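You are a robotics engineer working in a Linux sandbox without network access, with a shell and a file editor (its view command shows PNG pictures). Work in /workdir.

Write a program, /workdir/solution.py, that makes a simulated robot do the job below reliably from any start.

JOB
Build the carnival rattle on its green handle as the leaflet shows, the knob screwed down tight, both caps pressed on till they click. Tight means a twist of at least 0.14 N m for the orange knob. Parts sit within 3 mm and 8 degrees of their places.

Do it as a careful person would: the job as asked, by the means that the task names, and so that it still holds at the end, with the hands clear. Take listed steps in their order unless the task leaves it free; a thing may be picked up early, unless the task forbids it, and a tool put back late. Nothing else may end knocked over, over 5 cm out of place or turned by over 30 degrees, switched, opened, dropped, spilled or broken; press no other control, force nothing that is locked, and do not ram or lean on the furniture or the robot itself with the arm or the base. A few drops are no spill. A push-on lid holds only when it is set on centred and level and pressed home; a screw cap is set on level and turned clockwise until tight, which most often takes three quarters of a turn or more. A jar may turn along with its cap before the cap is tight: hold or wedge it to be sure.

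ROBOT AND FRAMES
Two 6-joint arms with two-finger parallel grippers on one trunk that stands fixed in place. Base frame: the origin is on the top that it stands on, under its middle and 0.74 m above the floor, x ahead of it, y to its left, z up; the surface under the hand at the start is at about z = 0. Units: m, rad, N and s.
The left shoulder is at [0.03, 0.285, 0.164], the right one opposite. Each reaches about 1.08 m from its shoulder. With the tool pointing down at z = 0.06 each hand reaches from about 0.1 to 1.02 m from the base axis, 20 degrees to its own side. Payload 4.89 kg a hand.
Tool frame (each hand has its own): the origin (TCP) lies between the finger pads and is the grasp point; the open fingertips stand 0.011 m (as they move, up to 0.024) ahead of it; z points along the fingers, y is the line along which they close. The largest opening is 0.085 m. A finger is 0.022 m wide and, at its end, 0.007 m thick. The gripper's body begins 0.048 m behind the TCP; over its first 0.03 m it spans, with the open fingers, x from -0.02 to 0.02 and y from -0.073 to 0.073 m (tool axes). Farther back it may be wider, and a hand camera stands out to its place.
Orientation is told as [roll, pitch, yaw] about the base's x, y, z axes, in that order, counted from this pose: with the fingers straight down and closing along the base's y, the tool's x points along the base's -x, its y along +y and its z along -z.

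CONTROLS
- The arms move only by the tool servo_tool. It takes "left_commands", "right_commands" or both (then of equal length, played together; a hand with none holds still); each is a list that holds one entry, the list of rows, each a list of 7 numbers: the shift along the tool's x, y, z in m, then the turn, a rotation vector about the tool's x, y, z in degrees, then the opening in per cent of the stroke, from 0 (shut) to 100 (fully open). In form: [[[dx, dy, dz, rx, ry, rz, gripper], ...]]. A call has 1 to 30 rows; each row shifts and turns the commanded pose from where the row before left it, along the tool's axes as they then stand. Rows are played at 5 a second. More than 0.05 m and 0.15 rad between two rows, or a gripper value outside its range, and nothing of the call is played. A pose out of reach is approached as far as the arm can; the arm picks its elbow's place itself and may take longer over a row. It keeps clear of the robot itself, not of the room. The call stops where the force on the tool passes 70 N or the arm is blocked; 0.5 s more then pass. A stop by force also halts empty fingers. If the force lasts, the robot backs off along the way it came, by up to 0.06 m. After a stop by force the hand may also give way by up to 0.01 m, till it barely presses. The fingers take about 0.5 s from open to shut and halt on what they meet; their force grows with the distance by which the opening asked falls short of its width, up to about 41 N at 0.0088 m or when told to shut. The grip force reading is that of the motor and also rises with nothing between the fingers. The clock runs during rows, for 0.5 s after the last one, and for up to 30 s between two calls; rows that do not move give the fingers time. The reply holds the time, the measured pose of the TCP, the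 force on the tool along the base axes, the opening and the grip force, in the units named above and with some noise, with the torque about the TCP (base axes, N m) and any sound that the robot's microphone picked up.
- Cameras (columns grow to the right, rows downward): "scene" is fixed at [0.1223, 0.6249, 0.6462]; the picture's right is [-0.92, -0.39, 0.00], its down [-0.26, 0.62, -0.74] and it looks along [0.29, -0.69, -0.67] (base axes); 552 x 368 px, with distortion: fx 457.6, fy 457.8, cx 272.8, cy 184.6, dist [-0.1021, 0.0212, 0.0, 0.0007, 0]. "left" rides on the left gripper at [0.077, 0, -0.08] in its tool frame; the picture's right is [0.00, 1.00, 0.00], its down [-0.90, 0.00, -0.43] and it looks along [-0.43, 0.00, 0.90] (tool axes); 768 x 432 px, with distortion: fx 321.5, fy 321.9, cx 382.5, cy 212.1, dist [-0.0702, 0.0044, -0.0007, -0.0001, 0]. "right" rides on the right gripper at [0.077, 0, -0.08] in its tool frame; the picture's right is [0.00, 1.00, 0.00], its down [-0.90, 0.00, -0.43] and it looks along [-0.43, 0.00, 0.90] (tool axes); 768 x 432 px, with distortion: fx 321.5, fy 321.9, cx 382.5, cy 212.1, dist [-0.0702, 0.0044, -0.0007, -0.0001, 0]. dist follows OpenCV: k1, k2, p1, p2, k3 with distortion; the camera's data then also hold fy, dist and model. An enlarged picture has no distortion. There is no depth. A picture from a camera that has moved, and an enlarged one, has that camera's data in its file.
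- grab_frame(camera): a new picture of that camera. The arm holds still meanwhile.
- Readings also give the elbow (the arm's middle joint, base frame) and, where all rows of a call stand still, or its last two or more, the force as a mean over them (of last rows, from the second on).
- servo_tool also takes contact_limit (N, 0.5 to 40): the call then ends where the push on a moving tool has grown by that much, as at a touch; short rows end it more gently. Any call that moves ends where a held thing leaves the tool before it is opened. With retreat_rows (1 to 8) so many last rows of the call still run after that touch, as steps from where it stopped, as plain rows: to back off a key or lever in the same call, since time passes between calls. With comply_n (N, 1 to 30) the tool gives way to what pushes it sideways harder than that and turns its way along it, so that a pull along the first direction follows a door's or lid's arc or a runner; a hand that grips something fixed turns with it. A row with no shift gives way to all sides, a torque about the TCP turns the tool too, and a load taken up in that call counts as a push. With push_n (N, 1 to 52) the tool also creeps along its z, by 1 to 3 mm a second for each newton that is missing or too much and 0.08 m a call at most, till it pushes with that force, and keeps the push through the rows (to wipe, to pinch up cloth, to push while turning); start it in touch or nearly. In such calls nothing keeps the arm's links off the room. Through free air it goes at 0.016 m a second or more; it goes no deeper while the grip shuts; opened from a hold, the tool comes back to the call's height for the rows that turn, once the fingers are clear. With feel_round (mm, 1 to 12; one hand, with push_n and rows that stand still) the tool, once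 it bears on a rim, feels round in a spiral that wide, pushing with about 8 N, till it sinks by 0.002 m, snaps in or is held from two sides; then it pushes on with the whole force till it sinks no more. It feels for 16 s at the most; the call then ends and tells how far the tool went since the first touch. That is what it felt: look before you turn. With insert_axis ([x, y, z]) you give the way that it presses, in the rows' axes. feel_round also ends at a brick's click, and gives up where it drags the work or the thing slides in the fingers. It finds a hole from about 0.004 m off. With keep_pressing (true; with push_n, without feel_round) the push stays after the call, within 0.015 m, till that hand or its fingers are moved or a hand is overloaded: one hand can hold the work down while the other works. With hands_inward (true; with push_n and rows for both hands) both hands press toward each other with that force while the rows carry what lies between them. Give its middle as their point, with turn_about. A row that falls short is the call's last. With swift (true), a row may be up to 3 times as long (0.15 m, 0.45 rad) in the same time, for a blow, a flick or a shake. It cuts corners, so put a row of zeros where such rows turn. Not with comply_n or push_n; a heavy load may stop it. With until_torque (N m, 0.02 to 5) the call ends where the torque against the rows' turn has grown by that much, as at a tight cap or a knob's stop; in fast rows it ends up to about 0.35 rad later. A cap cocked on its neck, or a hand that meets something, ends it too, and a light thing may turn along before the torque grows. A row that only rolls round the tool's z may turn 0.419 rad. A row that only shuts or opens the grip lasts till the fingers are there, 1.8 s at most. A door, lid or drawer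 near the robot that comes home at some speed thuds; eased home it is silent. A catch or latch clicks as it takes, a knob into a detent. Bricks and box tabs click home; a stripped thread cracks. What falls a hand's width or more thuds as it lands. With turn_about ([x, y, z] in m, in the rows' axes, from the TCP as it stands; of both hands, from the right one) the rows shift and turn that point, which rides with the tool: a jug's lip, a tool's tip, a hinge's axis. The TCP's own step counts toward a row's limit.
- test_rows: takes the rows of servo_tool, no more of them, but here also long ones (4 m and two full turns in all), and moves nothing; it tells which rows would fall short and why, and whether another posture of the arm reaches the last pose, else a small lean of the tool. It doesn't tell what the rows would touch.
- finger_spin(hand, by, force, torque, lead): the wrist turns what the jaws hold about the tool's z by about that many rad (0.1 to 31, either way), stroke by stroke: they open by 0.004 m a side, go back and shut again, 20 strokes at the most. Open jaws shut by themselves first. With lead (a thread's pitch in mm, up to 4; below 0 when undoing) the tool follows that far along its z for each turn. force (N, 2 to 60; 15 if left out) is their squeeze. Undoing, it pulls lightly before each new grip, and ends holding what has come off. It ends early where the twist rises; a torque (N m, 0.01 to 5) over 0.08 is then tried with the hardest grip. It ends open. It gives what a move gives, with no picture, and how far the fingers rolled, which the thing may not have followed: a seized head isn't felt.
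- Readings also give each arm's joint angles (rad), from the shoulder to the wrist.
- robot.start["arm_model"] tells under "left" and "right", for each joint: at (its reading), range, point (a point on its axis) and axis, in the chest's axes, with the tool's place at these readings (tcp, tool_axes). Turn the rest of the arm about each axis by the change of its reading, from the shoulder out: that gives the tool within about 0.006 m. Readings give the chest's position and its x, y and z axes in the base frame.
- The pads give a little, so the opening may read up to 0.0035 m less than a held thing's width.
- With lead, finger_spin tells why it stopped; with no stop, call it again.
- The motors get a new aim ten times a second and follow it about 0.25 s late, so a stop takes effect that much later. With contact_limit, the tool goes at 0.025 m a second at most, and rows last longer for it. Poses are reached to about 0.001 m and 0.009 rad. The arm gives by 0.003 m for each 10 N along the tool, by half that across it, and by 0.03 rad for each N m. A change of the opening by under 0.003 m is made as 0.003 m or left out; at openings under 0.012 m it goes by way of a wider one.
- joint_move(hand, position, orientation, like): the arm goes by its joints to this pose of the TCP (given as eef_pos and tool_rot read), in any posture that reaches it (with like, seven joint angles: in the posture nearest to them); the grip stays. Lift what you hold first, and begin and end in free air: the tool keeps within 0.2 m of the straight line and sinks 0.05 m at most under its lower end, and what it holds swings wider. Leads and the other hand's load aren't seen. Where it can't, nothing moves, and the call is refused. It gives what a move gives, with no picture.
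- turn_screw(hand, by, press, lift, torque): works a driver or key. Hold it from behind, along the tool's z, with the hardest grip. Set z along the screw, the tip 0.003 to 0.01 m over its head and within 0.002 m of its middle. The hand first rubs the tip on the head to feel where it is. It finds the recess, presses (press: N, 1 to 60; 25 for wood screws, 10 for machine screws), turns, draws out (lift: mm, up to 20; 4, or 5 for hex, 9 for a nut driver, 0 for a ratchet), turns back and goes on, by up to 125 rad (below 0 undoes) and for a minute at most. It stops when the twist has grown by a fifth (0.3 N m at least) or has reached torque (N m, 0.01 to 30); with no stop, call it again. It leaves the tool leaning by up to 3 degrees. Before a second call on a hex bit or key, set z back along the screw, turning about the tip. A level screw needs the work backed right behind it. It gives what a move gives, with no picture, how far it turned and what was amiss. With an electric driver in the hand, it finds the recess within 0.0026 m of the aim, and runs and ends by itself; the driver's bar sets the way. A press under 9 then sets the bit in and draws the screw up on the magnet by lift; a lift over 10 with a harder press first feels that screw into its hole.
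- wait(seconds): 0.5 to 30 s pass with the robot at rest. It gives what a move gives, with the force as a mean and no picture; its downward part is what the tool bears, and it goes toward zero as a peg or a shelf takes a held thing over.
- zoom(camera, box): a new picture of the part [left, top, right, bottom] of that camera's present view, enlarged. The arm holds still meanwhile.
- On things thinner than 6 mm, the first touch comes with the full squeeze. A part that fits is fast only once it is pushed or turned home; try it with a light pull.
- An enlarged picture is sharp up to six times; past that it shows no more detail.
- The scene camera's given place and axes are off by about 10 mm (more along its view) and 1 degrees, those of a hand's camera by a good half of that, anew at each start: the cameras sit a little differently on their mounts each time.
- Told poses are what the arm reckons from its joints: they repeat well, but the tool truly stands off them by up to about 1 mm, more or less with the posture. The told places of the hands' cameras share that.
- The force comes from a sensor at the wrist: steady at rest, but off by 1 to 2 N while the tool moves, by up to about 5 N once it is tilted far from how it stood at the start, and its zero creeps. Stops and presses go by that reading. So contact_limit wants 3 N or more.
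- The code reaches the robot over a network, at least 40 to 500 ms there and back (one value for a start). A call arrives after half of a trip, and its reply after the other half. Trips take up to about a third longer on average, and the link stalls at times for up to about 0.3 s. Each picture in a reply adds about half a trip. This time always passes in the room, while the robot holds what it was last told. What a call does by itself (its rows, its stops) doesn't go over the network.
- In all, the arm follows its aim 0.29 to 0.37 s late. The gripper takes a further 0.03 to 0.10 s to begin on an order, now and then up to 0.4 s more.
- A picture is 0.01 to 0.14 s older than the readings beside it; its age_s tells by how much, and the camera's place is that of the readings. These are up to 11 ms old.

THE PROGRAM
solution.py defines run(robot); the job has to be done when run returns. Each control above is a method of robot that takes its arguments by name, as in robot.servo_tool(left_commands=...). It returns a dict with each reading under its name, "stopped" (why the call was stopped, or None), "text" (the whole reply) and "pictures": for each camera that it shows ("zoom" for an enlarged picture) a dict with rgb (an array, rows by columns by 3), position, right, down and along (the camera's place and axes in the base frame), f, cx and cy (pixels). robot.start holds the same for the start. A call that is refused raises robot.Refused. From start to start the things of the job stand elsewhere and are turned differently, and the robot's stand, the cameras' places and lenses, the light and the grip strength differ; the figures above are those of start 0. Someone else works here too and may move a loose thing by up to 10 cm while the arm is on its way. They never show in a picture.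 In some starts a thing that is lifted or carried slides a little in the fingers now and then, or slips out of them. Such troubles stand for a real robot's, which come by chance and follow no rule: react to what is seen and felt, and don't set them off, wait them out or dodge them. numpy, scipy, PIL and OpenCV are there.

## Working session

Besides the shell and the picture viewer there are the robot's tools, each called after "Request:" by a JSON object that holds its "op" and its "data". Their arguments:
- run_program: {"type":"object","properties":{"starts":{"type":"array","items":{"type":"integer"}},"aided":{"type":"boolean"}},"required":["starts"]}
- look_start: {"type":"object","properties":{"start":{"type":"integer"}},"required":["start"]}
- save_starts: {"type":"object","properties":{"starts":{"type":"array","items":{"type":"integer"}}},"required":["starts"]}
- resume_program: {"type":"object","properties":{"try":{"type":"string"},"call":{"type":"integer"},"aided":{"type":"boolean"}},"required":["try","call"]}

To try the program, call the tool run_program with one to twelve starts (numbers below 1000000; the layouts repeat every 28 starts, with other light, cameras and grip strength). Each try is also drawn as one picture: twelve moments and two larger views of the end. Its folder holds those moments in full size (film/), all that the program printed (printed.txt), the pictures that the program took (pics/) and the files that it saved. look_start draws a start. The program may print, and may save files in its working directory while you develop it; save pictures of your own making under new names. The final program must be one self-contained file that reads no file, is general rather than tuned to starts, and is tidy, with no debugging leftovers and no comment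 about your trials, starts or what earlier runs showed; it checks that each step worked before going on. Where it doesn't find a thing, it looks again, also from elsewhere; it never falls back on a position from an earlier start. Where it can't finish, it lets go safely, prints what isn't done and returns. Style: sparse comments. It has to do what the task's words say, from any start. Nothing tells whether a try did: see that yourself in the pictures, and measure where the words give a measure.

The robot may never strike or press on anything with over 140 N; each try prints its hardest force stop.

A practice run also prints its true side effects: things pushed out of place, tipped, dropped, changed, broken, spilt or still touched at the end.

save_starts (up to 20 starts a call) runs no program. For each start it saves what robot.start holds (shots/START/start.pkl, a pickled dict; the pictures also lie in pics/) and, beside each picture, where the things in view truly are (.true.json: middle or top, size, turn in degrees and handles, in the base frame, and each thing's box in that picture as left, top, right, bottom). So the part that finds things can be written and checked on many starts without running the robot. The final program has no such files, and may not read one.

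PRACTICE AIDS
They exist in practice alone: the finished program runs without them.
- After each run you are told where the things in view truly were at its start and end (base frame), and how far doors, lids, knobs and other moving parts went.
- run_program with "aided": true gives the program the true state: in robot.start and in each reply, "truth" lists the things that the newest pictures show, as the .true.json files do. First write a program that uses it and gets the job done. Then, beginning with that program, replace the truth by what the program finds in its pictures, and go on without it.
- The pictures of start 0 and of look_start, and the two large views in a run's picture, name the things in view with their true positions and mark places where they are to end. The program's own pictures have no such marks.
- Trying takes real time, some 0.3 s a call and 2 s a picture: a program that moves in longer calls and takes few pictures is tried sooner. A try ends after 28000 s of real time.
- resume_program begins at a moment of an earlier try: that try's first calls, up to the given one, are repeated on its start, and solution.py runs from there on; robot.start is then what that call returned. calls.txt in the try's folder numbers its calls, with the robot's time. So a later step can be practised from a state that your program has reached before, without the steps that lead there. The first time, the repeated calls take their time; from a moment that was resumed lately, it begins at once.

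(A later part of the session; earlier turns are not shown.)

```bash
cd /workdir; cat src/f_job.py
```

```text
# ---------------------------------------------------------------- handling

STAND_OFF = 0.026
MOST_LEAN = 58 * DEG
TILTS = np.array([0, 6, -6, 10, -10, 14, -14, 21, -21, 32, -32, 45, -45, 55, -55]) * DEG
ROLLS = np.array([0, 8, -8]) * DEG
SLIDES = np.array([0, 2.5, -2.5, 5, -5, 8, -8]) * MM
STROKES_MM = (8, 12, 16, 20, 24, 30, 38, 50, 72, 102, 142)


@dataclass
class Plan:
    """The tool's pose in the part's frame as it comes (take) and once the pads have squared the part (grasp),
    the part's attitude (stance) and pose (goal) at the end, and how the other hand is to take it there (sequel)."""
    cost: float
    take: np.ndarray
    grasp: np.ndarray
    width: float
    opening: float = 0.0
    bite: float = 1.0
    stance: np.ndarray = None
    goal: np.ndarray = None
    sequel: 'Plan' = None


@dataclass
class Stroke:
    """A level move of the shut hand, beside a part or on top of it, and how far the part should be moved by it."""
    cost: float
    start: np.ndarray
    shift: np.ndarray
    moved: np.ndarray
    on_top: bool


def square_on(grip, spare, A=pose()):
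    G = A @ grip.frame @ pose(UP * (grip.depth - tip(grip.width)))
    return Plan(grip.cost, G, G, grip.width, grip.width + 2 * spare)


def upright(part, grasp):
    """The part's attitude for fitting, with a cost; None if the tool would lean too far."""
    S = FLIP if part.flips and grasp[2, 2] > 0 else pose()
    return S if angle((S @ grasp)[:3, 2], -UP) < 23 * DEG else None, 0.0


def righting(part, grasp):
    """As upright, or, to right a small part by a tumble, nearly upright or on its side."""
    S = FLIP if part.flips and grasp[2, 2] > 0 else pose()
    lean = swing((S @ grasp)[:3, 2], -UP)
    size = angle((S @ grasp)[:3, 2], -UP)
    if size < (MOST_LEAN if part.long else 38 * DEG):
        return S, 0.0
    for tilt, cost in ((min(size - 38 * DEG, 24 * DEG), 0), (90 * DEG, 2)):
        if not part.long and abs(size - tilt) < MOST_LEAN:
            S = pose(R=rotv(lean * tilt / size)) @ S
            return shifted(S, UP * (part.shape.lo[2] - part.bottom(S))), cost + tilt
    return None, np.inf


def any_way(part, grasp):
    return pose(), 0.0


def onto(places):
    return lambda pick: [replace(pick, goal=place @ pick.stance) for place in places]


def finger_gap(P, R, at):
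    """The gap between the points and the shut fingers, for each of many poses of the tool."""
    return SHUT_FINGERS.distance((P - at[:, None]) @ R).min(1, keepdims=True)


def contact(P, R, at):
    """That gap, and how fast it grows as the points slide along each axis."""
    gap, *nearby = (finger_gap(P, R, at - nudge * MM) for nudge in (0 * X, X, Y))
    return gap, (np.hstack(nearby + [gap]) - gap) / MM


class Hands(Bench):
    """Plans grasps that touch nothing else, picks parts up and gets them out of awkward places."""

    def way_room(self, T, opening, things):
        """The room of the hand at T and on its way out from there."""
        gap, out = 8 * MM, backed(T, APPROACH)
        way = [T, backed(T, 0.02), backed(T, 0.045), out, shifted(out, UP * 0.035), shifted(out, UP * 0.07)]
        for coarse, S in product((True, False), way):
            if gap > 0:
                gap = min(gap, self.room(apply(S, hand_points(round(opening / MM), coarse)), things))
        return gap

    def comes_free(self, T, load, things):
        """Whether a load (points in the tool frame) passes everything on the way out from T."""
        out = backed(T, APPROACH)
        way = [backed(T, d) for d in np.arange(0.012, APPROACH, 3 * MM)]
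        way += [shifted(out, UP * d) for d in np.arange(0, 0.09, 3 * MM)]
        return gap_to(things, np.vstack([apply(S, load) for S in way])) > -1.4 * MM

    def clearing(self, T, width, things, most):
        """How far over T the hand has room to let go, and that room; None if it is more than most."""
        for lift in np.arange(0.3 * MM, most, MM):
            gap = self.way_room(shifted(T, UP * lift), width + 8 * MM, things)
            if gap > MM:
                return lift, gap
        return None

    def grasps(self, part, stance):
        """All ways to lay the pads on the part's faces with the fingertips clear of what it lies on."""
        bottom = part.bottom(part.T)
        for grip, tilt, roll in product(part.grips, TILTS, ROLLS[:1 if part.long else 3]):
            F = part.T @ grip.frame
            turn = tilt + np.round(np.arctan2(-F[2, 0], -F[2, 2]) / (np.pi / 2)) * np.pi / 2
            square = grip.frame @ pose(R=rotv(Y * turn))
            rolled = square @ pose(R=rotv(X * roll))
            T = part.T @ rolled
            S, base = stance(part, square)
            if S is None or abs(F[2, 1]) > 0.6 or T[2, 2] > -np.cos(MOST_LEAN):
                continue
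            base += grip.cost + 2 * abs(tilt) + 12 * abs(roll)
            face, full = grip.face @ rotv(Y * turn), max(grip.depth, 5 * MM * abs(np.sin(turn)))
            for slide in SLIDES:
                ends = apply(T, corners((slide, 0, full), (0.011, grip.width / 2 + 0.011, 0)))
                backs = [max(0, (floor + 1.6 * MM - ends[:, 2]).max() / -T[2, 2]) for floor in (self.floor(ends), bottom)]
                for back in backs[:1 + (backs[1] > backs[0] + MM)]:
                    bite = full - back - face[np.abs(face[:, 0] - slide) < 9.5 * MM, 2].min(initial=1)
                    if bite > min(3.5 * MM, 0.4 * np.ptp(grip.face[:, 2])):
                        tcp = pose((slide, 0, full - back - tip(grip.width)))
                        cost = base + 50 * abs(slide) + max(0, 1 - bite / (6.5 * MM)) * 2 + self.arm.awkward(T @ tcp)
                        yield Plan(cost, rolled @ tcp, square @ tcp, grip.width, bite=bite, stance=S)

    def picks(self, part, things, stance, most=24):
        """The best ways to take hold of the part where it lies."""
        points, plans = part.shape.points[::4], []
        for plan in sorted(self.grasps(part, stance), key=lambda p: p.cost):
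            if len(plans) >= most and plan.cost > min(p.cost for p in plans):
                break
            T, load = part.T @ plan.take, apply(inv(plan.grasp), points)
            gap, spare = max((self.way_room(T, plan.width + 2 * spare, things) + spare, spare)
                             for spare in (5 * MM, 2.5 * MM))
            gap -= spare
            if (gap > 0.8 * MM and hand_shape(round(plan.width / MM) + 3).distance(load).min() > 0
                    and self.comes_free(T, load, things)):
                seen = self.sight(backed(T, STAND_OFF), apply(T, load[::2]), things)
                plan.cost += (13 * MM - gap - spare) / (8 * MM) + (gap < 2 * MM) + 1 - seen
                plan.opening = plan.width + 2 * spare
                plans.append(plan)
        return sorted(plans, key=lambda p: p.cost)[:most]

    def arms_for(self, part):
        """Puts the arm nearer to the part to use, then the other one."""
        first = self.nearer(part.T[:3, 3])
        for arm in (first, self.other(first)):
            self.use(arm)
            yield arm

    def ranked(self, picks, ends, things, drop):
        """The best pairs of a pick and a goal at which the hand has room to let go."""
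        pairs = [replace(end, cost=end.cost + self.arm.awkward(end.goal @ end.grasp))
                 for pick in picks if pick.stance is not None for end in ends(pick)]
        plans = []
        for plan in sorted(pairs, key=lambda p: p.cost):
            clear = len(plans) < 30 and self.clearing(plan.goal @ plan.grasp, plan.width, things, drop)
            if clear:
                plans.append(replace(plan, cost=plan.cost + 150 * clear[0] + 1 - clear[1] / (8 * MM)))
        return sorted(plans, key=lambda p: p.cost)

    def in_reach(self, part, plan):
        arm, way = self.arm, [self.arm.aim]
        if plan.take is not None:
            out = backed(part.T @ plan.take, APPROACH)
            way = arm.route(arm.aim, out) + [part.T @ plan.take, out]
        if plan.goal is not None:
            put = plan.goal @ plan.grasp
            way += arm.route(way[-1], shifted(put, UP * APPROACH)) + [put]
        return arm.reaches(way)

    def plan(self, part, stance, ends, drop=8 * MM):
        """The best way to bring the part to one of the goals that ends(pick) offers, or None."""
        things, held = self.things(part), self.arm.part is part
        for arm in [self.arm] if held else self.arms_for(part):
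            picks = ([Plan(0, None, inv(arm.held), arm.width, stance=stance(part, inv(arm.held))[0])] if held
                     else self.picks(part, things, stance))
            plans = self.ranked(picks, ends, things, drop)
            if plans and not held:
                if self.in_reach(part, plans[0]):
                    return plans[0]
                plans = self.ranked([pick for pick in picks if self.in_reach(part, pick)], ends, things, drop)
            for plan in plans:
                if self.in_reach(part, plan):
                    return plan
        return None

    def grasp(self, part, plan, look=True):
        """Closes the fingers on the part, after a last look at it."""
        arm = self.arm
        arm.grip = 100 * plan.opening / STROKE
        arm.travel(backed(part.T @ plan.take, APPROACH), gently=True)
        arm.exit = arm.aim[:3, 3]
        arm.move(backed(part.T @ plan.take, STAND_OFF), step=5 * MM, contact_limit=6)
        if look and self.sight(arm.T, apply(part.T, part.shape.points), self.hand() + self.things(part)) > 0.3:
            known = part.T
            if not self.glance(part, [known], 5 * MM, 0.5):
                part.T = known
                raise Trouble(f'the {part.name} is no longer where it was')
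        T = part.T @ plan.take
        arm.settle(backed(T, STAND_OFF), np.zeros((1, 3)), 0.6 * MM)
        if not arm.attempt(T, step=3 * MM, contact_limit=6) and (T - arm.T)[:3, 3] @ T[:3, 2] > 1.5 * MM:
            raise Trouble(f'the fingers met something beside the {part.name}')
        if plan.bite < 3 * MM:
            arm.touch_down()
        arm.open(0)
        if not max(plan.width - 4 * MM, 1.2 * MM) < arm.width < plan.width + 2.5 * MM:
            arm.open(plan.opening)
            raise Trouble(f'the fingers did not get the {part.name}')

    def carry(self, part, plan):
        arm = self.arm
        arm.part, arm.held, part.T = part, inv(plan.grasp) @ plan.take @ inv(arm.T) @ part.T, None

    def bring(self, part, *purpose):
        """Picks the part up, unless it is held, in a way that serves the purpose; returns the plan or None."""
        plan = self.plan(part, *purpose)
        if plan and self.arm.part is None:
            self.grasp(part, plan)
            self.carry(part, plan)
            self.arm.withdraw()
        return plan

    def measure_hold(self):
        """Sees how the part sits in the fingers."""
        arm, part = self.arm, self.arm.part
        shape = part.shape
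        view = arm.view(apply(arm.T @ arm.held, corners((shape.lo + shape.hi) / 2, (shape.hi - shape.lo) / 2 + 7 * MM)))
        view.screens = self.hand()[:1]
        sigma = [0.7 * MM, MM, 4 * MM, DEG, 4 * DEG, 1e-4 if part.turns > 12 else 2 * DEG]
        slides = [(0, 0, MM)] + list(product((0, 5, 10), (0, 4, -4, 9, -9, 15, -15, 22, -22, 30, -30), [8 * MM]))
        best, best_score = None, 0.5
        for sunk, pitch, radius in slides:
            for _, T in search(view, shape, [arm.T @ nudged(arm.held, np.r_[UP * sunk * MM, Y * pitch * DEG])], radius):
                x, share = align([view], shape, lambda x, k: arm.T @ nudged(arm.held, x), sigma, (14, 10, 6, 4, 3, 3),
                                 offset(inv(arm.T) @ T, arm.held))
                score = share - min(0.25, 0.01 * np.abs(x[[0, 2, 4]]) @ (4 / MM, 1 / MM, 1 / DEG))
                if score > best_score:
                    best, best_score = nudged(arm.held, x), score
            if best_score > 0.85:
                break
        if best is None:
            raise Trouble(f'the {part.name} is not seen in the fingers')
        arm.held = best

    def release(self):
        arm = self.arm
        arm.part.T, arm.part = arm.T @ arm.held, None
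        arm.exit = backed(arm.aim, APPROACH)[:3, 3]
        arm.withdraw()

    def to_come(self, parts):
        return [(p.shape, self.rig @ p.seat) for p in parts]

    def free_spots(self, part):
        """One or two places on the board with room all round for the part."""
        grid = np.array([(x, y, BOARD_TOP) for x in np.arange(-0.2, 0.31, 0.01) for y in np.arange(-0.02, 0.131, 0.01)])
        P = apply(self.rig, grid)
        gap = np.minimum(0.045, -self.beyond(P) - part.radius)
        for shape, T in self.things(part) + self.to_come(self.parts):
            for z, wide in ((0.01, 0), (0.006, 0), (0.044, 0.02), (0.09, 0.035)):
                d = shape.distance(apply(inv(T), P + UP * z))
                gap = np.minimum(gap, d - part.radius - wide * (apply(T, shape.corners)[:, 2].max() > 0.05))
        worth = gap - 0.03 * np.linalg.norm(P - (self.arm.T if part.T is None else part.T)[:3, 3], axis=1)
        best = np.argmax(worth)
        second = np.argmax(worth - (np.linalg.norm(P - P[best], axis=1) < 0.08))
        return P[[best, second] if gap[second] > min(0.03, 0.8 * gap[best]) else [best]]

    def free_places(self, part):
        if part.long:
            return [self.rig @ part.home @ turned(UP, a) for a in (0, 180)]
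        return [pose(P - UP * part.shape.lo[2], yaw=a * DEG) for P in self.free_spots(part) for a in range(0, 360, 30)]

    def set_aside(self, part):
        """Moves a part to a free place, upright or a step nearer to upright; tells whether there was a way."""
        plan = self.bring(part, righting, onto(self.free_places(part)))
        if plan is None:
            return False
        arm = self.arm
        arm.travel(arm.raised(plan.goal @ plan.grasp))
        with suppress(Trouble):
            self.measure_hold()
        T = plan.goal @ inv(arm.held)
        lift, _ = self.clearing(T, arm.width, self.things(), 0.015) or (0, 0)
        arm.travel(shifted(T, UP * (lift + 0.008)), gently=True)
        arm.lower(T[2, 3] + lift, 5)
        self.release()
        part.fell = None
        if part.tilt(part.T) > 5 * DEG or part.T[2, 3] > plan.goal[2, 3] + 2.5 * MM:
            part.fell, part.T = part.T, None
        return True

    def put_down(self):
        """Frees the hand: sets what it holds aside or, failing that, lays it down as it sits in the fingers."""
        arm, part = self.arm, self.arm.part
        if part and not self.set_aside(part):
            R = tool_rotation(-arm.side * np.pi / 2)
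            arm.travel(arm.raised(pose(self.free_spots(part)[0] - R @ arm.held[:3, 3], R)))
            arm.lower(0, 5)
            self.release()
            part.fell, part.T = part.T, None

    def make_room(self, part):
        """Sets a close neighbour aside."""
        near = [p for p in self.parts if p is not part and p.T is not None and not (p.placed or p.long or self.arm.part)
< truncated lines 313-383 >
...[k, None]
            k = k[self.room(hands, things) > MM][:limit]
        return k

    def touches(self, part, P, things, on_top, n=30000):
        """Random poses of the shut hand that have room, with the fingertips low beside the part or over its middle."""
        middle, top = part.T[:3, 3], P[:, 2].max()
        axis, aside = unit(self.chance.normal(size=(2, n, 3)) * (1 - UP))
        lean, turn, far = self.chance.random((3, n, 1))
        heading = np.arctan2(axis[:, 1:2], axis[:, :1]) + turn // 0.25 * np.pi / 2
        R = tool_rotation(heading, axis * MOST_LEAN * lean ** 0.3)
        tips = corners(UP * tip(0), (0.011, 0.0076, 0)) @ R.transpose(0, 2, 1)
        at = middle - tips.mean(1) + aside * (0.013 if on_top else part.radius + 0.018) * np.sqrt(far)
        at[:, 2] = (top if on_top else self.floor(middle)) + 2 * MM - tips[..., 2].min(1)
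        if on_top:
            P = P[P[:, 2] > top - 0.5 * MM]
            P = P + 0.8 * (P.mean(0) - P)
        near = np.flatnonzero(np.abs(finger_gap(P, R, at) - (0.8 if on_top else 3) * MM) < 1.5 * MM)
        k = near[self.fitting(R[near], at[near], things, 100)]
        return R[k], at[k], np.full(len(k), on_top)

    def strokes(self, part, things):
        """Plays random pushes and drags through; yields those that get the part somewhere."""
        P, hindrance = apply(part.T, part.shape.points), self.hindrance(part, things)
        P = P[::len(P) // 150 + 1]
        margin = min(4 * MM, gap_to(things, P) - 1.5 * MM)
        found = [self.touches(part, P, things, k > 6 and not part.long) for k in range(12)]
        R, at, on_top = (np.concatenate(column * 8) for column in zip(*found))
        way = np.where(on_top[:, None], -R[..., 2], contact(P, R, at)[1]) + self.chance.normal(0, 0.5, at.shape)
        way = unit(way * (1 - UP))
        lever = np.abs(np.cross(way, at + R[..., 2] * tip(0) - part.T[:3, 3])[:, 2])
        moved, live = 0 * at, np.arange(len(at))
        for length in range(2, max(STROKES_MM) + 1, 2):
            shift = way * length * MM
            moved[on_top] = shift[on_top]
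            gap, slope = contact(P, R[live], (at + shift - moved)[live])
            heading = unit(unit(slope) + way[live])
            moved[live] += heading * np.clip(-gap / (heading * slope).sum(1, keepdims=True).clip(0.1), 0, 2.5 * MM)
            points = P + moved[live, None]
            stuck = (gaps(things, points) < margin) | (self.floor(points) > points[..., 2] + 4 * MM)
            live = live[~stuck.any(1) & (gap[:, 0] < 5 * MM)]
            if length in STROKES_MM:
                live = np.sort(self.chance.permutation(live)[:4000])
                live = live[self.fitting(R[live], (at + shift)[live], things, 4000)]
                for k in live[np.linalg.norm(moved[live], axis=1) > max(3, length / 2 - 3) * MM]:
                    cost = (hindrance(*3 * np.round(moved[k] / (3 * MM))) + 3 * angle(moved[k], way[k])
                            + 100 * max(0, lever[k] - 0.012) + on_top[k] * (1.5 + 0.045 * length))
                    yield Stroke(cost, pose(at[k], R[k]), shift[k], moved[k], on_top[k])

    def has_room(self, stroke, part, things):
        way = [shifted(stroke.start, stroke.shift * k - UP * 2 * MM * stroke.on_top) for k in (1, 0, 0.5, 0.25, 0.75)]
        return (all(self.way_room(T, 0, things) > 0.8 * MM for T in way)
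                and self.way_room(stroke.start, 0, [(part.shape, part.T)]) > 0.8 * MM)

    def slide(self, part):
        """Pushes or drags a part that cannot be gripped where it lies toward the open; tells whether there was a way."""
        if self.arm.part or part.T[2, 3] > 0.06:
            return False
        things = self.things(part)
        strokes = list(self.strokes(part, things))
        for arm in self.arms_for(part):
            refused = []
            for stroke in sorted(strokes, key=lambda s: s.cost + arm.awkward(s.start)):
                T = stroke.start
                if any(np.abs(T - S)[:3, :3].max() < 0.2 for S in refused) or not self.has_room(stroke, part, things):
                    continue
                if arm.reaches(arm.route(arm.aim, backed(T, APPROACH)) + [T, shifted(T, stroke.shift)]):
                    self.sweep(part, stroke)
                    return True
                refused.append(T)
                if len(refused) > 40:
                    break
        return False

    def sweep(self, part, stroke):
        """Sets the shut fingertips down and moves them along, just over the board or bearing on the part."""
        arm, T, shift = self.arm, stroke.start, stroke.shift
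        arm.grip = 0.0
        arm.travel(backed(T, APPROACH), gently=True)
        arm.exit = arm.aim[:3, 3]
        arm.move(shifted(T, UP * MM), step=5 * MM, contact_limit=6)
        arm.touch_down()
        z = max(arm.T[2, 3], T[2, 3] - 4 * MM) + (-1.3 if stroke.on_top else 0.6) * MM
        for _ in range(2):
            arm.attempt(pose(np.r_[arm.T[:2, 3], z], T[:3, :3]))
            if arm.attempt(pose(np.r_[(T[:3, 3] + shift)[:2], z], T[:3, :3]), step=4 * MM, contact_limit=6):
                break
        share = (arm.T - T)[:3, 3] @ shift / (shift @ shift)
        part.fell, part.T = shifted(part.T, stroke.moved * share), None
        arm.attempt(shifted(arm.T, UP * 3 * MM - unit(shift) * 3 * MM * (not stroke.on_top)))
        arm.exit = backed(arm.aim, APPROACH)[:3, 3]
        arm.withdraw()

    def loosen(self, part):
        """Does one thing toward a good grasp of the part; tells whether there was anything to do."""
        return self.set_aside(part) or self.hand_over(part) or self.make_room(part) or self.slide(part)


# ---------------------------------------------------------------- building

TWIST = 0.25
PATIENCE = 5400


class Job(Hands):
    def guides(self, part):
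        """What the part goes onto, each with the x (rig frame) at which the two meet."""
        if part is self.tongue:
            return [(self.block, 0.114), (self.spindle, 0)]
        if part is self.block or part in self.caps:
            return [(self.blue, 0.12)]
        return [(self.spindle, 0)] + {self.blue: [(self.post, 0.118)], self.checked: [(self.blue, 0.12)]}.get(part, [])

    def seat(self, part):
        guides, xs = zip(*self.guides(part))
        frames = [g.T @ inv(g.seat) for g in guides]
        marks = [apply(F, (x, 0, g.seat[2, 3] + g.shape.hi[2] - 8 * MM)) for F, x, g in zip(frames, xs, guides)]
        along = (marks[1] - marks[0]) / (xs[1] - xs[0]) if len(marks) > 1 else frames[0][:3, 0]
        fixed = slice(1 if part is self.blue else 2)
        anchor = pose((*np.mean(marks[fixed], 0)[:2], self.rig[2, 3]), yaw=np.arctan2(along[1], along[0]))
        return anchor @ shifted(part.seat, -X * np.mean(xs[fixed]))

    def in_place(self, part):
        if part.T is None:
            return False
        seat = self.seat(part)
        if part.turns >= 12:
            seat = pose(seat[:3, 3], yaw=yaw_of(part.T))
        high = 6 * MM if part is self.knob else 3.2 * MM
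        for A in part.alike:
            miss = apply(part.T @ A, part.shape.corners * 0.8) - apply(seat, part.shape.corners * 0.8)
            if np.abs(miss[:, :2]).max() < 2.8 * MM and -3 * MM < miss[:, 2].min() and miss[:, 2].max() < high:
                part.T = part.T @ A
                return True
        return False

    def sight_guide(self, part, guide):
        """With the tool turned as it will be, looks past the held part at what that goes onto."""
        arm = self.arm
        shape = PIN_TIPS if guide is self.blue and self.block.placed else guide.shape
        points = apply(guide.T, shape.points)
        points = points[points[:, 2] > points[:, 2].max() - 0.012][::3]
        T = arm.raised(self.seat(part) @ inv(arm.held))
        options = [shifted(T, T[:3, :3] @ (x, y, 0) * [1, 1, 0])
                   for x in (0, 0.03, -0.03, -0.06) for y in (0, 0.02, -0.02, 0.035, -0.035)]
        around = np.vstack([points + d * 2 * MM for d in (X, -X, Y, -Y)])
        options.sort(key=lambda G: 2 * np.linalg.norm((G - T)[:3, 3]) - self.sight(G, around, self.hand(G))
                     - 0.05 * self.chance.random())
        arm.travel(next((G for G in options[:8] if arm.reaches(arm.route(arm.aim, G))), options[0]))
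        low = points * [1, 1, 0] + UP * 0.1
        view = self.picture(np.vstack([corners(P, 0.02) for P in np.vstack([points, low])[::5]]), guide)
        sigma = [MM, MM, 0.4 * MM, 0.2 * DEG, 0.2 * DEG, 0.2 * DEG if shape is PIN_TIPS else DEG]
        starts = [guide.T] + [T for _, T in search(view, shape, [guide.T], 3 * MM)]
        T, share = max((refine([view], shape, T, sigma) for T in starts), key=lambda f: f[1])
        if share < 0.35:
            raise Trouble(f'the place for the {part.name} is not seen as it should be')
        guide.T = T

    def threaded(self, part):
        """How far over its seat the part may be let go without leaving its guide."""
        return min(8 * MM, part.entry - part.bottom(part.seat) - 2.2 * MM)

    def fetch(self, part):
        """Gets the part into the fingers in a way in which it can be fitted."""
        for _ in range(8):
            self.locate(part)
            seat = self.seat(part)
            places = [seat @ turned(UP, 360 * k / part.turns) for k in range(part.turns)]
            plan = self.bring(part, upright, onto(places), self.threaded(part))
            if plan:
                self.arm.held = self.arm.held @ inv(plan.goal) @ seat
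                return
            if not self.loosen(part):
                break
        raise Trouble(f'there is no way to take the {part.name}')

    def set_on(self, part):
        """Lines the held part up with its guides, lowers it home and lets go."""
        arm = self.arm
        for guide, _ in self.guides(part):
            self.sight_guide(part, guide)
        self.measure_hold()
        feeling = self.chance.normal(0, 0.25 * MM * min(part.misses, 4), 3) * [1, 1, 0]
        T = shifted(self.seat(part), feeling) @ inv(arm.held)
        clear = self.clearing(T, arm.width, self.things(), self.threaded(part))
        if not clear:
            raise Trouble(f'the {part.name} has slid too far in the fingers')
        over = shifted(T, UP * (part.entry + 5 * MM - part.bottom(part.seat)))
        arm.move(shifted(over, UP * 0.015), over)
        ends = np.outer([-0.7, 0.7], X * part.shape.hi[0])
        arm.settle(over, apply(arm.held, ends), 0.25 * MM if part is self.tongue else 0.4 * MM)
        arm.exit, arm.sounds = arm.aim[:3, 3], ''
        arm.lower(T[2, 3] + clear[0], 5 if part is self.tongue else 8)
        if arm.T[2, 3] > T[2, 3] + clear[0] + part.proud and 'snap' not in arm.sounds:
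            part.misses += 1
            raise Trouble(f'the {part.name} did not go on')
        self.release()
        part.clicked = 'snap' in arm.sounds

    def confirm(self, part):
        for _ in range(2):
            seat = self.seat(part)
            guesses = [seat @ turned(UP, a) for a in ((0, 10, 20) if part is self.knob else (0,))]
            if self.study(part, [guesses], [], 5 * MM) and self.in_place(part):
                return
        part.fell = seat
        raise Trouble(f'the {part.name} is not seen in its place')

    def tighten(self, knob):
        plans = [square_on(grip, 5 * MM) for grip in knob.grips]
        knob.T = pose(knob.T[:3, 3], yaw=yaw_of(knob.T))
        self.grasp(knob, min(plans, key=lambda p: self.arm.awkward(knob.T @ p.take)))
        arm = self.arm
        arm.press(6, keep=True)
        for _ in range(3):
            stopped = arm.spin(31, TWIST)
            if stopped:
                break
        arm.withdraw()
        if 'torque' not in (stopped or ''):
            raise Trouble('the knob did not come tight')

    def press_home(self, cap):
        arm = self.arm
        T = pose(cap.T[:3, 3] + UP * (cap.shape.hi[2] + tip(0)), tool_rotation(-arm.side * np.pi / 2))
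        arm.grip, arm.sounds = 0.0, ''
        arm.travel(shifted(T, UP * 0.008))
        arm.lower(T[2, 3] - 2 * MM, 5, MM)
        for force in (20, 35, 50):
            arm.press(force)
            cap.clicked |= 'snap' in arm.sounds
            if cap.clicked:
                break
        arm.withdraw()
        if not cap.clicked:
            raise Trouble(f'the {cap.name} did not click')

    def fit(self, part):
        self.locate(part)
        if not part.placed and not self.in_place(part):
            self.fetch(part)
            self.set_on(part)
            self.confirm(part)
        part.placed = True
        if part is self.knob:
            self.tighten(part)
        elif part in self.caps:
            self.press_home(part)
        part.done = True

    def locate(self, part):
        if self.arm.part is not part:
            self.put_down()
            if part.T is None:
                self.scan()
            if part.T is None:
                raise Trouble(f'the {part.name} was not found')

    def clear_site(self, part):
        """Moves a part away if the growing rattle would shut it in."""
        earlier = self.parts[:self.parts.index(part)]
        for _ in range(6):
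            self.locate(part)
            things = self.things(part, *earlier) + self.to_come(earlier)
            picks = [] if self.arm.part else self.picks(part, things, upright, 1)
            if picks:
                return picks[0].cost > 1.6 and self.set_aside(part)
            if not self.loosen(part):
                return

    def persist(self, step, *on, times=16):
        for k in range(1, times + 1):
            try:
                self.arm.withdraw()
                if k % 4 == 0:
                    self.put_down()
                    self.follow_rig()
                return step(*on)
            except (Trouble, self.robot.Refused) as why:
                print('Trying again:', why)
                for part in self.parts:
                    if not part.placed and self.arm.part is None:
                        part.T = None
                if self.arm.reply['time_s'] > PATIENCE:
                    break
        raise Trouble('too many tries')

    def build(self):
        self.use(self.right)
        self.find_rig()
        self.calibrate()
        self.use(self.left)
        self.calibrate()
        self.assemble()

    def assemble(self):
        for part in self.parts:
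            if not part.long and not self.blue.placed:
                with suppress(Trouble):
                    self.persist(self.clear_site, part, times=5)
        for part in self.parts:
            if not part.done:
                self.persist(self.fit, part)

    def finish(self):
        self.put_down()
        self.arm.travel(self.arm.rest)


def run(robot):
    job = Job(robot)
    try:
        job.build()
    except (Trouble, robot.Refused) as why:
        print(f'Giving up ({why}). Not fitted:', ', '.join(p.name for p in job.parts if not p.done))
    with suppress(Trouble):
        job.persist(job.finish, times=3)
```

```bash
cd /workdir; sed -n 308,392p src/f_job.py; cat dev/t12.py; cat dev/e_under.py
```

```text
            part.fell, part.T = part.T, None

    def make_room(self, part):
        """Sets a close neighbour aside."""
        near = [p for p in self.parts if p is not part and p.T is not None and not (p.placed or p.long or self.arm.part)
                and part.shape.distance(apply(inv(part.T), p.T[:3, 3])) < 0.05]
        return any(self.set_aside(p) for p in near)

    def offers(self, part, pick):
        """Poses in which to hold the part out so that the other hand gets a grasp fit, or nearer to fit, for building."""
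        side, meeting_point = self.arm.side, np.array([self.rig[0, 3] + 0.09, 0, 0.27])
        giver = [(hand_shape(round(pick.width / MM) + 8, 8), pick.grasp)]
        for grip, A in product(part.grips, part.alike):
            sequel = square_on(grip, 9 * MM, A)
            a, b = pick.grasp[:3, 2], sequel.take[:3, 2]
            half = angle(a, b) / 2
            fit = upright(part, sequel.take)[0] is not None
            if not 35 * DEG < half < 57 * DEG or not (fit or b[2] < a[2] - 0.4):
                continue
            if gap_to(giver, apply(sequel.take, hand_points(round(sequel.opening / MM)))) > 7 * MM:
                axes = [(0, s * np.sin(half), -np.cos(half)) for s in (-side, side)] + [-X]
                R = Rotation.align_vectors(axes, [a, b, pick.grasp[:3, 0]], [1, 1, 0.1])[0].as_matrix()
                goal = pose(meeting_point, R)
                cost = pick.cost + sequel.cost + 3 * (not fit) + self.other(self.arm).awkward(goal @ sequel.take)
                yield replace(pick, cost=cost + part.misses * self.chance.random(), goal=goal, sequel=sequel)

    def hand_over(self, part):
        """Passes a long part that lies the wrong way from one hand to the other; tells whether there was a way."""
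        plan = part.long and self.bring(part, any_way, lambda pick: self.offers(part, pick))
        if not plan:
            return False
        giver, taker = self.arm, self.other(self.arm)
        giver.travel(plan.goal @ plan.grasp)
        self.measure_hold()
        self.arm, part.T = taker, giver.T @ giver.held
        try:
            self.grasp(part, plan.sequel, look=False)
        except Trouble:
            taker.withdraw()
            part.T, part.misses = None, part.misses + 1
            self.use(giver)
            raise
        self.carry(part, plan.sequel)
        giver.part, giver.exit, taker.exit = None, backed(giver.aim, APPROACH)[:3, 3], None
        giver.withdraw()
        giver.travel(giver.rest)
        return True

    def hindrance(self, part, things):
        """A function that tells how badly the part would lie after a shift (mm): little where it is easy to grip."""
        plans = sorted(self.grasps(part, any_way), key=lambda plan: plan.cost)
        plans = plans[::len(plans) // 250 + 1]
        hand = hand_points(round(max((plan.width for plan in plans), default=0) / MM) + 10, True)
        hands = np.reshape([apply(part.T @ plan.take, hand) + UP * 2 * MM for plan in plans], (-1, len(hand), 3))
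        on_board = self.beyond(part.T[:3, 3]) < 0

        @lru_cache(None)
        def cost(*shift_mm):
            shift = np.multiply(shift_mm, MM)
            end, length = part.T[:3, 3] + shift, np.linalg.norm(shift)
            x, y, _ = apply(inv(self.rig), end)
            hopeful = np.flatnonzero(self.room(hands[:, ::9] + shift, things) > 3 * MM)
            efforts = (plans[k].cost - plans[0].cost for k in hopeful if self.room(hands[k] + shift, things) > 3 * MM)
            elbow_room = min(shape.distance(apply(inv(T), [end]))[0] for shape, T in things)
            return (next(efforts, 10 - 160 * min(length, 0.03)) + 12 * length - 400 * min(elbow_room, 0.036)
                    - 40 * min(np.hypot(x - np.clip(x, -0.02, 0.14), y), 0.11)
                    + 250 * on_board * max(0, self.beyond(end) + 0.015)
                    + 80 * (self.left.cramped(end, 0.28) + self.right.cramped(end, 0.28)))

        return cost

    def fitting(self, R, at, things, most):
        """Which of these poses of the shut hand seem to have room, also backed off; up to most of them."""
        k, P = np.arange(len(R)), np.vstack([hand_points(0, True), hand_points(0, True)[::5] - UP * APPROACH])
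        for stride, limit in ((29, 10 * most), (7, 2 * most), (1, most)):
            hands = P[::stride] @ R[k].transpose(0, 2, 1) + at[k, None]
            k = k[self.room(hands, things) > MM][:limit]
        return k

    def touches(self, part, P, things, on_top, n=30000):
        """Random poses of the shut hand that have room, with the fingertips low beside the part or over its middle."""
        middle, top = part.T[:3, 3], P[:, 2].max()
        axis, aside = unit(self.chance.normal(size=(2, n, 3)) * (1 - UP))
        lean, turn, far = self.chance.random((3, n, 1))
        heading = np.arctan2(axis[:, 1:2], axis[:, :1]) + turn // 0.25 * np.pi / 2
import sys
exec(open('/workdir/dev/t9.py').read().split('def case')[0])
NEAR=30
if len(sys.argv)>2: exec(sys.argv[2])
def pushed(J,part,T,shift,stick=0.5):
    hand=hand_shape(0,4); way=unit(shift); S=part.T; P=part.shape.points; things=J.things(part)
    def d(S,H): return hand.distance(apply(inv(H)@S,P)).min()
    for s in np.arange(0,np.linalg.norm(shift),0.5*MM):
        H=shifted(T,way*s-UP*1.4*MM)
        for _ in range(20):
            g=d(S,H)
            if g>=0: break
            n=unit(np.array([d(shifted(S,e*0.7*MM),H)-d(shifted(S,-e*0.7*MM),H) for e in (X,Y)]+[0]))
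            S=shifted(S,unit(n*(1-stick)+way*stick)*0.15*MM)
    return S
def case(a):
    name,x,y=a
    J,part=setup(name); t=time.process_time()
    P=apply(J.rig,(x*MM,y*MM,0)); part.T=pose(np.r_[P[:2],J.floor(P)-part.shape.lo[2]],yaw=0.3)
    if gap_to(J.things(part),apply(part.T,part.shape.points))<0.5*MM: return f'{a} inside'
    out=[]; tp=0
    for k in range(4):
        if J.picks(part,J.things(part),righting,1): out.append('GRASP'); break
        t1=time.process_time()
        things=J.things(part); st=list(J.strokes(part,things)); st.sort(key=lambda s:s.cost+J.arm.awkward(s.start)); n=len(st)
        i,ok=next(((i,s) for i,s in enumerate(st) if (J.rig[:3,1]@s.start[:3,2])<np.sin(NEAR*DEG) and J.has_room(s,part,things)),(0,None))
        tp=max(tp,time.process_time()-t1)
        if ok is None: out.append(f'STUCK({n})'); continue
        T,shift=ok.start,ok.shift; want=shifted(part.T,ok.moved); part.T=want if ok.on_top else pushed(J,part,T,shift)
        f=lambda T:tuple(int(v) for v in (apply(inv(J.rig),T[:3,3])[:2]*1e3).round())
        out.append(f'{"D" if ok.on_top else "P"}{f(want)}>{f(part.T)}l{angle(T[:3,2],-UP)/DEG:.0f}#{i}'.replace(' ',''))
    return f'{a} '+' '.join(out)+f' {time.process_time()-t:.0f}s max {tp:.0f}s'
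if __name__=='__main__':
    with Pool(2) as p:
        for r in p.imap(case,eval(sys.argv[1])): print(r,flush=True)

def experiment(robot):
    import hashlib
    class Enough(BaseException): pass
    SETS = [dict(c0=(84, 15), knob=(-40, 0)), dict(knob=(78, 3), c1=(141, 3)), dict(c0=(64, -2), c1=(10, -33)), dict(c1=(46, -14), knob=(118, 40))]
    key = round(robot.start['left_eef_pos'][0] * 1e4)
    S = SETS[KEYS.get(key, key % 4)]
    _assemble = Job.assemble
    def assemble(J):
        _print('setup', S, J.rig[:2, 3])
        for key, p in (('c0', J.caps[0]), ('c1', J.caps[1]), ('knob', J.knob)):
            def put():
                J.locate(p)
                J.free_places = lambda part: [pose(apply(J.rig, (S[key][0] * MM, S[key][1] * MM, BOARD_TOP)) - UP * part.shape.lo[2], yaw=a * DEG) for a in range(0, 360, 30)]
                try: _print(key, J.set_aside(p))
                finally: del J.free_places
            if key in S: J.persist(put)
        J.clear_site = lambda p: None
        _assemble(J)
    Job.assemble = assemble
    _sweep = Job.sweep
    def sweep(J, part, s):
        T = s.start
        _log('stroke', part.name, apply(inv(J.rig), part.T[:3, 3])[:2] * 1e3, 'tip', apply(inv(J.rig), T[:3, 3] + T[:3, 2] * tip(0)) * 1e3, 'z', J.rig[:3, :3].T @ T[:3, 2], 'shift', (J.rig[:3, :3].T @ s.shift * 1e3)[:2], s.on_top)
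        _sweep(J, part, s)
    Job.sweep = sweep
    inner = robot._r
    class Tap:
        start, Refused = inner.start, inner.Refused
        def __getattr__(s, name):
            def call(**k):
                r = getattr(inner, name)(**k)
                if _STATE['t'] > 1900 or time.process_time() > 900: raise Enough
                return r
            return call
    robot._r = Tap()
    with suppress(Enough):
        _run(robot)
KEYS = {5311: 0, 4693: 1, 5529: 2, 5340: 3}
```

```bash
cd /workdir; cat src/d_arm.py; sed -n 1,30p src/a_geometry.py
```

```text
# ---------------------------------------------------------------- an arm

CLEAR_HEIGHT = 0.185
APPROACH = 0.07
WRIST = 0.195


class Arm:
    def __init__(self, robot, name):
        self.robot, self.name = robot, name
        self.side = 1 if name == 'left' else -1
        self.grip = 100.0
        self.sounds = ''
        self.read(robot.start)
        self.aim = self.T
        self.lens = robot.start['pictures'][name]
        self.gains = ROOM_TONE / tone(self.lens['rgb'])
        u, _, v = np.linalg.svd(np.stack([self.lens[k] for k in ('right', 'down', 'along')], 1))
        self.mount = inv(self.T) @ pose(self.lens['position'], u @ v)
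        self.base = np.array(robot.start['arm_model'][name]['point'][0])
        self.rest = pose((0.42, 0.68 * self.side, 0.38), DOWN)
        self.part = self.held = self.exit = None

    def read(self, reply):
        self.T = pose(reply[self.name + '_eef_pos'],
                      Rotation.from_euler('xyz', reply[self.name + '_tool_rot']).as_matrix() @ DOWN)
        self.width = reply[self.name + '_grip_width']
        self.force = np.array(reply[self.name + '_wrist_force'])
        self.sounds += ' '.join(line for line in reply.get('text', '').split('\n') if line.startswith('heard'))
        self.reply = reply
        return reply

    def rows(self, way, step, turn=0.14):
        rows, A = [], self.aim
        for B in way:
            shift, spin, R = B[:3, 3] - A[:3, 3], logr(inv(A) @ B), A[:3, :3]
            n = max(1, int(np.ceil(max(np.linalg.norm(shift) / step, np.linalg.norm(spin) / turn))))
            for _ in range(n):
                rows.append([float(v) for v in (*(shift @ R / n), *(spin / n / DEG), self.grip)])
                R = R @ rotv(spin / n)
            A = B
        return rows

    def still(self, n=1):
        return [[0, 0, 0, 0, 0, 0, self.grip]] * n

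    def play(self, rows, **options):
        """Returns why the rows were stopped, or None."""
        for k in range(0, len(rows), 30):
            reply = self.read(self.robot.servo_tool(**{self.name + '_commands': [rows[k:k + 30]]}, **options))
            if self.part and self.width < 1.2 * MM:
                part, self.part, self.aim = self.part, None, self.T
                part.fell = self.T @ self.held
                raise Trouble(f'the {part.name} slipped out of the fingers')
            if reply['stopped']:
                self.aim = self.T
                return reply['stopped']
        return None

    def attempt(self, *way, step=0.04, **options):
        """Moves along the poses; tells whether the last one was reached."""
        if self.play(self.rows(way, step) + self.still(), **options):
            return False
        miss = offset(self.T, way[-1])
        reached = np.linalg.norm(miss[:3]) < 4 * MM and np.linalg.norm(miss[3:]) < 2 * DEG
        self.aim = nudged(way[-1], miss / 2) if reached else self.T
        return reached

    def move(self, *way, **options):
        if not self.attempt(*way, **options):
            raise Trouble(f'the {self.name} arm did not arrive: {self.reply["stopped"]}')

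    def heading(self, T):
        """The tool's turn about its own axis, within the range that the wrist can cover."""
        R = rotv(swing(T[:3, 2], -UP)) @ T[:3, :3] @ DOWN
        middle = -self.side * np.pi / 4
        return middle + wrap(yaw_of(R) - middle)

    def cramped(self, P, least):
        """How much nearer than least the points come to the arm's base."""
        return max(0, least - np.linalg.norm((P - self.base)[..., :2], axis=-1).min())

    def awkward(self, T):
        """A cost for wrist turns far from the middle of the range, for leaning, and for a wrist near the arm's base."""
        turn = abs(self.heading(T) + self.side * np.pi / 4)
        cramped = self.cramped(apply(T, [-UP * WRIST, -UP * (WRIST + APPROACH)]), 0.248)
        return 0.1 * turn ** 2 + (turn > 140 * DEG) + max(0, angle(T[:3, 2], -UP) - 0.3) + 200 * cramped

    def raised(self, T):
        """T, or the pose over it at which the hand and its load clear everything."""
        load = [apply(self.held, self.part.shape.corners)] if self.part else []
        outline = np.vstack([hand_points(round(self.width / MM), True)] + load)
        return shifted(T, UP * max(0, CLEAR_HEIGHT - apply(T, outline)[:, 2].min()))

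    def route(self, *stations):
        """Up, across and down."""
        keys = [np.r_[T[:3, 3], swing(-UP, T[:3, 2]), self.heading(T)] for T in stations]
        way = [self.raised(pose(q[:3], tool_rotation(q[6], q[3:6])))
               for a, b in zip(keys, keys[1:]) for q in np.linspace(a, b, 2 + int(np.abs(b - a)[3:].max()))]
        way = [T for T, before in zip(way, [stations[0]] + way) if np.abs(T - before).max() > 1e-4]
        return way if way and np.abs(way[-1] - stations[-1]).max() < 1e-4 else way + [stations[-1]]

    def travel(self, goal, gently=False):
        """Goes to the goal over the top of everything, by a detour if the straight way is out of reach."""
        detours = [[pose((x, y * self.side, 0.3), tool_rotation(self.heading(goal) * share))]
                   for x, y, share in ((0.36, 0.1, 0.5), (0.34, 0.3, 0), (0.4, -0.1, 1))]
        for via in [[]] + detours:
            way = self.route(self.aim, *via, goal)
            if via and not self.reaches(way):
                continue
            descent = [way.pop()] if gently and len(way) > 1 and way[-2][2, 3] > goal[2, 3] + MM else []
            if self.attempt(*way):
                return self.move(*descent, step=5 * MM, contact_limit=8) if descent else None
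            if self.reply['stopped']:
                break
        raise Trouble(f'the {self.name} arm could not get there')

    def withdraw(self):
        """Lets go of all but a carried part, backs out the way it came and rises clear."""
        if self.part is None and self.grip == 0 and self.width > 1.2 * MM:
            self.open(self.width + 8 * MM)
        if self.exit is not None:
            way = self.exit - self.aim[:3, 3]
            self.attempt(shifted(self.aim, way * 0.02 / max(0.02, np.linalg.norm(way))), step=5 * MM)
            self.attempt(pose(self.exit, self.aim[:3, :3]), step=0.02)
            self.exit = None
        if self.raised(self.aim)[2, 3] > self.aim[2, 3] + MM:
            self.attempt(self.raised(self.aim))

    def reaches(self, way):
        rows = self.rows(way, 4, np.pi)
        try:
            return 'every row is in reach' in self.robot.test_rows(**{self.name + '_commands': [rows]})['text']
        except self.robot.Refused:
            return False

    def settle(self, goal, points, within):
        """Comes at the goal anew till the points (tool frame) stand that near to their places, sideways."""
        for k in range(12):
            if np.linalg.norm((apply(self.T, points) - apply(goal, points))[:, :2], axis=1).max() < within * (1 + k / 12):
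                return
            away = nudged(goal, np.array([2 * MM, 2 * MM, 2 * MM, DEG, DEG, DEG]) * [(-1) ** k, (-1) ** k, 1, 0, 0, 1])
            self.move(away, away, goal)

    def open(self, width):
        self.grip = float(np.clip(100 * width / STROKE, 0, 100))
        self.play(self.still(2))

    def lower(self, z, limit, step=2 * MM):
        """Goes straight down to the height z; tells whether something was met before."""
        bearing = self.force[2] + 0.6 * limit
        for _ in range(3):
            if self.T[2, 3] < z + 0.6 * MM:
                break
            self.attempt(shifted(self.aim, UP * (z - self.T[2, 3])), step=step, contact_limit=limit)
            if self.reply['stopped'] or self.force[2] > bearing:
                return True
        return False

    def touch_down(self):
        """Brings the fingertips lightly onto the surface just under them."""
        self.attempt(shifted(self.aim, -UP * 8 * MM), step=MM, contact_limit=4)

    def press(self, force, keep=False):
        """Pushes along the tool with that force, then eases off."""
        self.play(self.still(6), push_n=force)
        if not keep:
            self.play(self.still(4), push_n=3)
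        self.aim = self.T

    def spin(self, by, torque):
        """Turns what lies between the fingers along its thread; returns why that stopped, or None."""
        reply = self.read(self.robot.finger_spin(hand=self.name, by=by, force=15, torque=torque, lead=float(np.sign(by))))
        self.aim, self.grip = self.T, 100 * self.width / STROKE
        return reply['stopped']

    def view(self, points=None):
        """A picture of the whole field, or an enlarged one round the points."""
        lens, camera = self.lens, self.T @ self.mount
        K = np.array([[lens['f'], 0, lens['cx']], [0, lens.get('fy', lens['f']), lens['cy']], [0, 0, 1]], float)
        dist = np.array(lens.get('dist', np.zeros(5)), float)
        size = np.array(lens['rgb'].shape[1::-1])
        if points is None:
            rgb = self.robot.grab_frame(camera=self.name)['pictures'][self.name]['rgb']
            wide = np.round(size * 1.15).astype(int)
            flat = np.array([[lens['f'], 0, wide[0] / 2], [0, lens['f'], wide[1] / 2], [0, 0, 1]])
            maps = cv2.initUndistortRectifyMap(K, dist, None, flat, tuple(wide), cv2.CV_32FC1)
            return View({'rgb': cv2.remap(rgb, *maps, cv2.INTER_LINEAR), 'f': lens['f'],
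                         'cx': wide[0] / 2, 'cy': wide[1] / 2}, camera, self.gains)
        Q = apply(inv(camera), points)
        Q = np.c_[np.clip(Q[:, :2] / np.maximum(Q[:, 2:], 0.01), -1.5, 1.5), np.ones(len(Q))]
        uv = cv2.projectPoints(Q, np.zeros(3), np.zeros(3), K, dist)[0][:, 0]
        half = np.clip(np.ptp(uv, axis=0) / 2, size / 12, size / 2 - 1)
        mid = np.clip((uv.min(0) + uv.max(0)) / 2, half, size - 1 - half)
        window = [int(v) for v in (*(mid - half), *(mid + half))]
        return View(self.robot.zoom(camera=self.name, box=window)['pictures']['zoom'], camera, self.gains)
"""Builds the carnival rattle: handle, blue plate, cog, block, tongue, checked plate, washer, knob, caps."""
from contextlib import suppress
from dataclasses import dataclass, replace
from functools import lru_cache
from itertools import combinations, islice, product

import cv2
import numpy as np
from scipy.optimize import least_squares
from scipy.spatial.transform import Rotation

MM = 0.001
DEG = np.pi / 180
X, Y, UP = np.eye(3)
DOWN = np.diag([-1.0, 1.0, -1.0])


class Trouble(Exception):
    """A step did not go as planned."""


# ---------------------------------------------------------------- poses

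def rotv(v):
    return Rotation.from_rotvec(v).as_matrix()


def logr(R):
    return Rotation.from_matrix(R[:3, :3]).as_rotvec()
```

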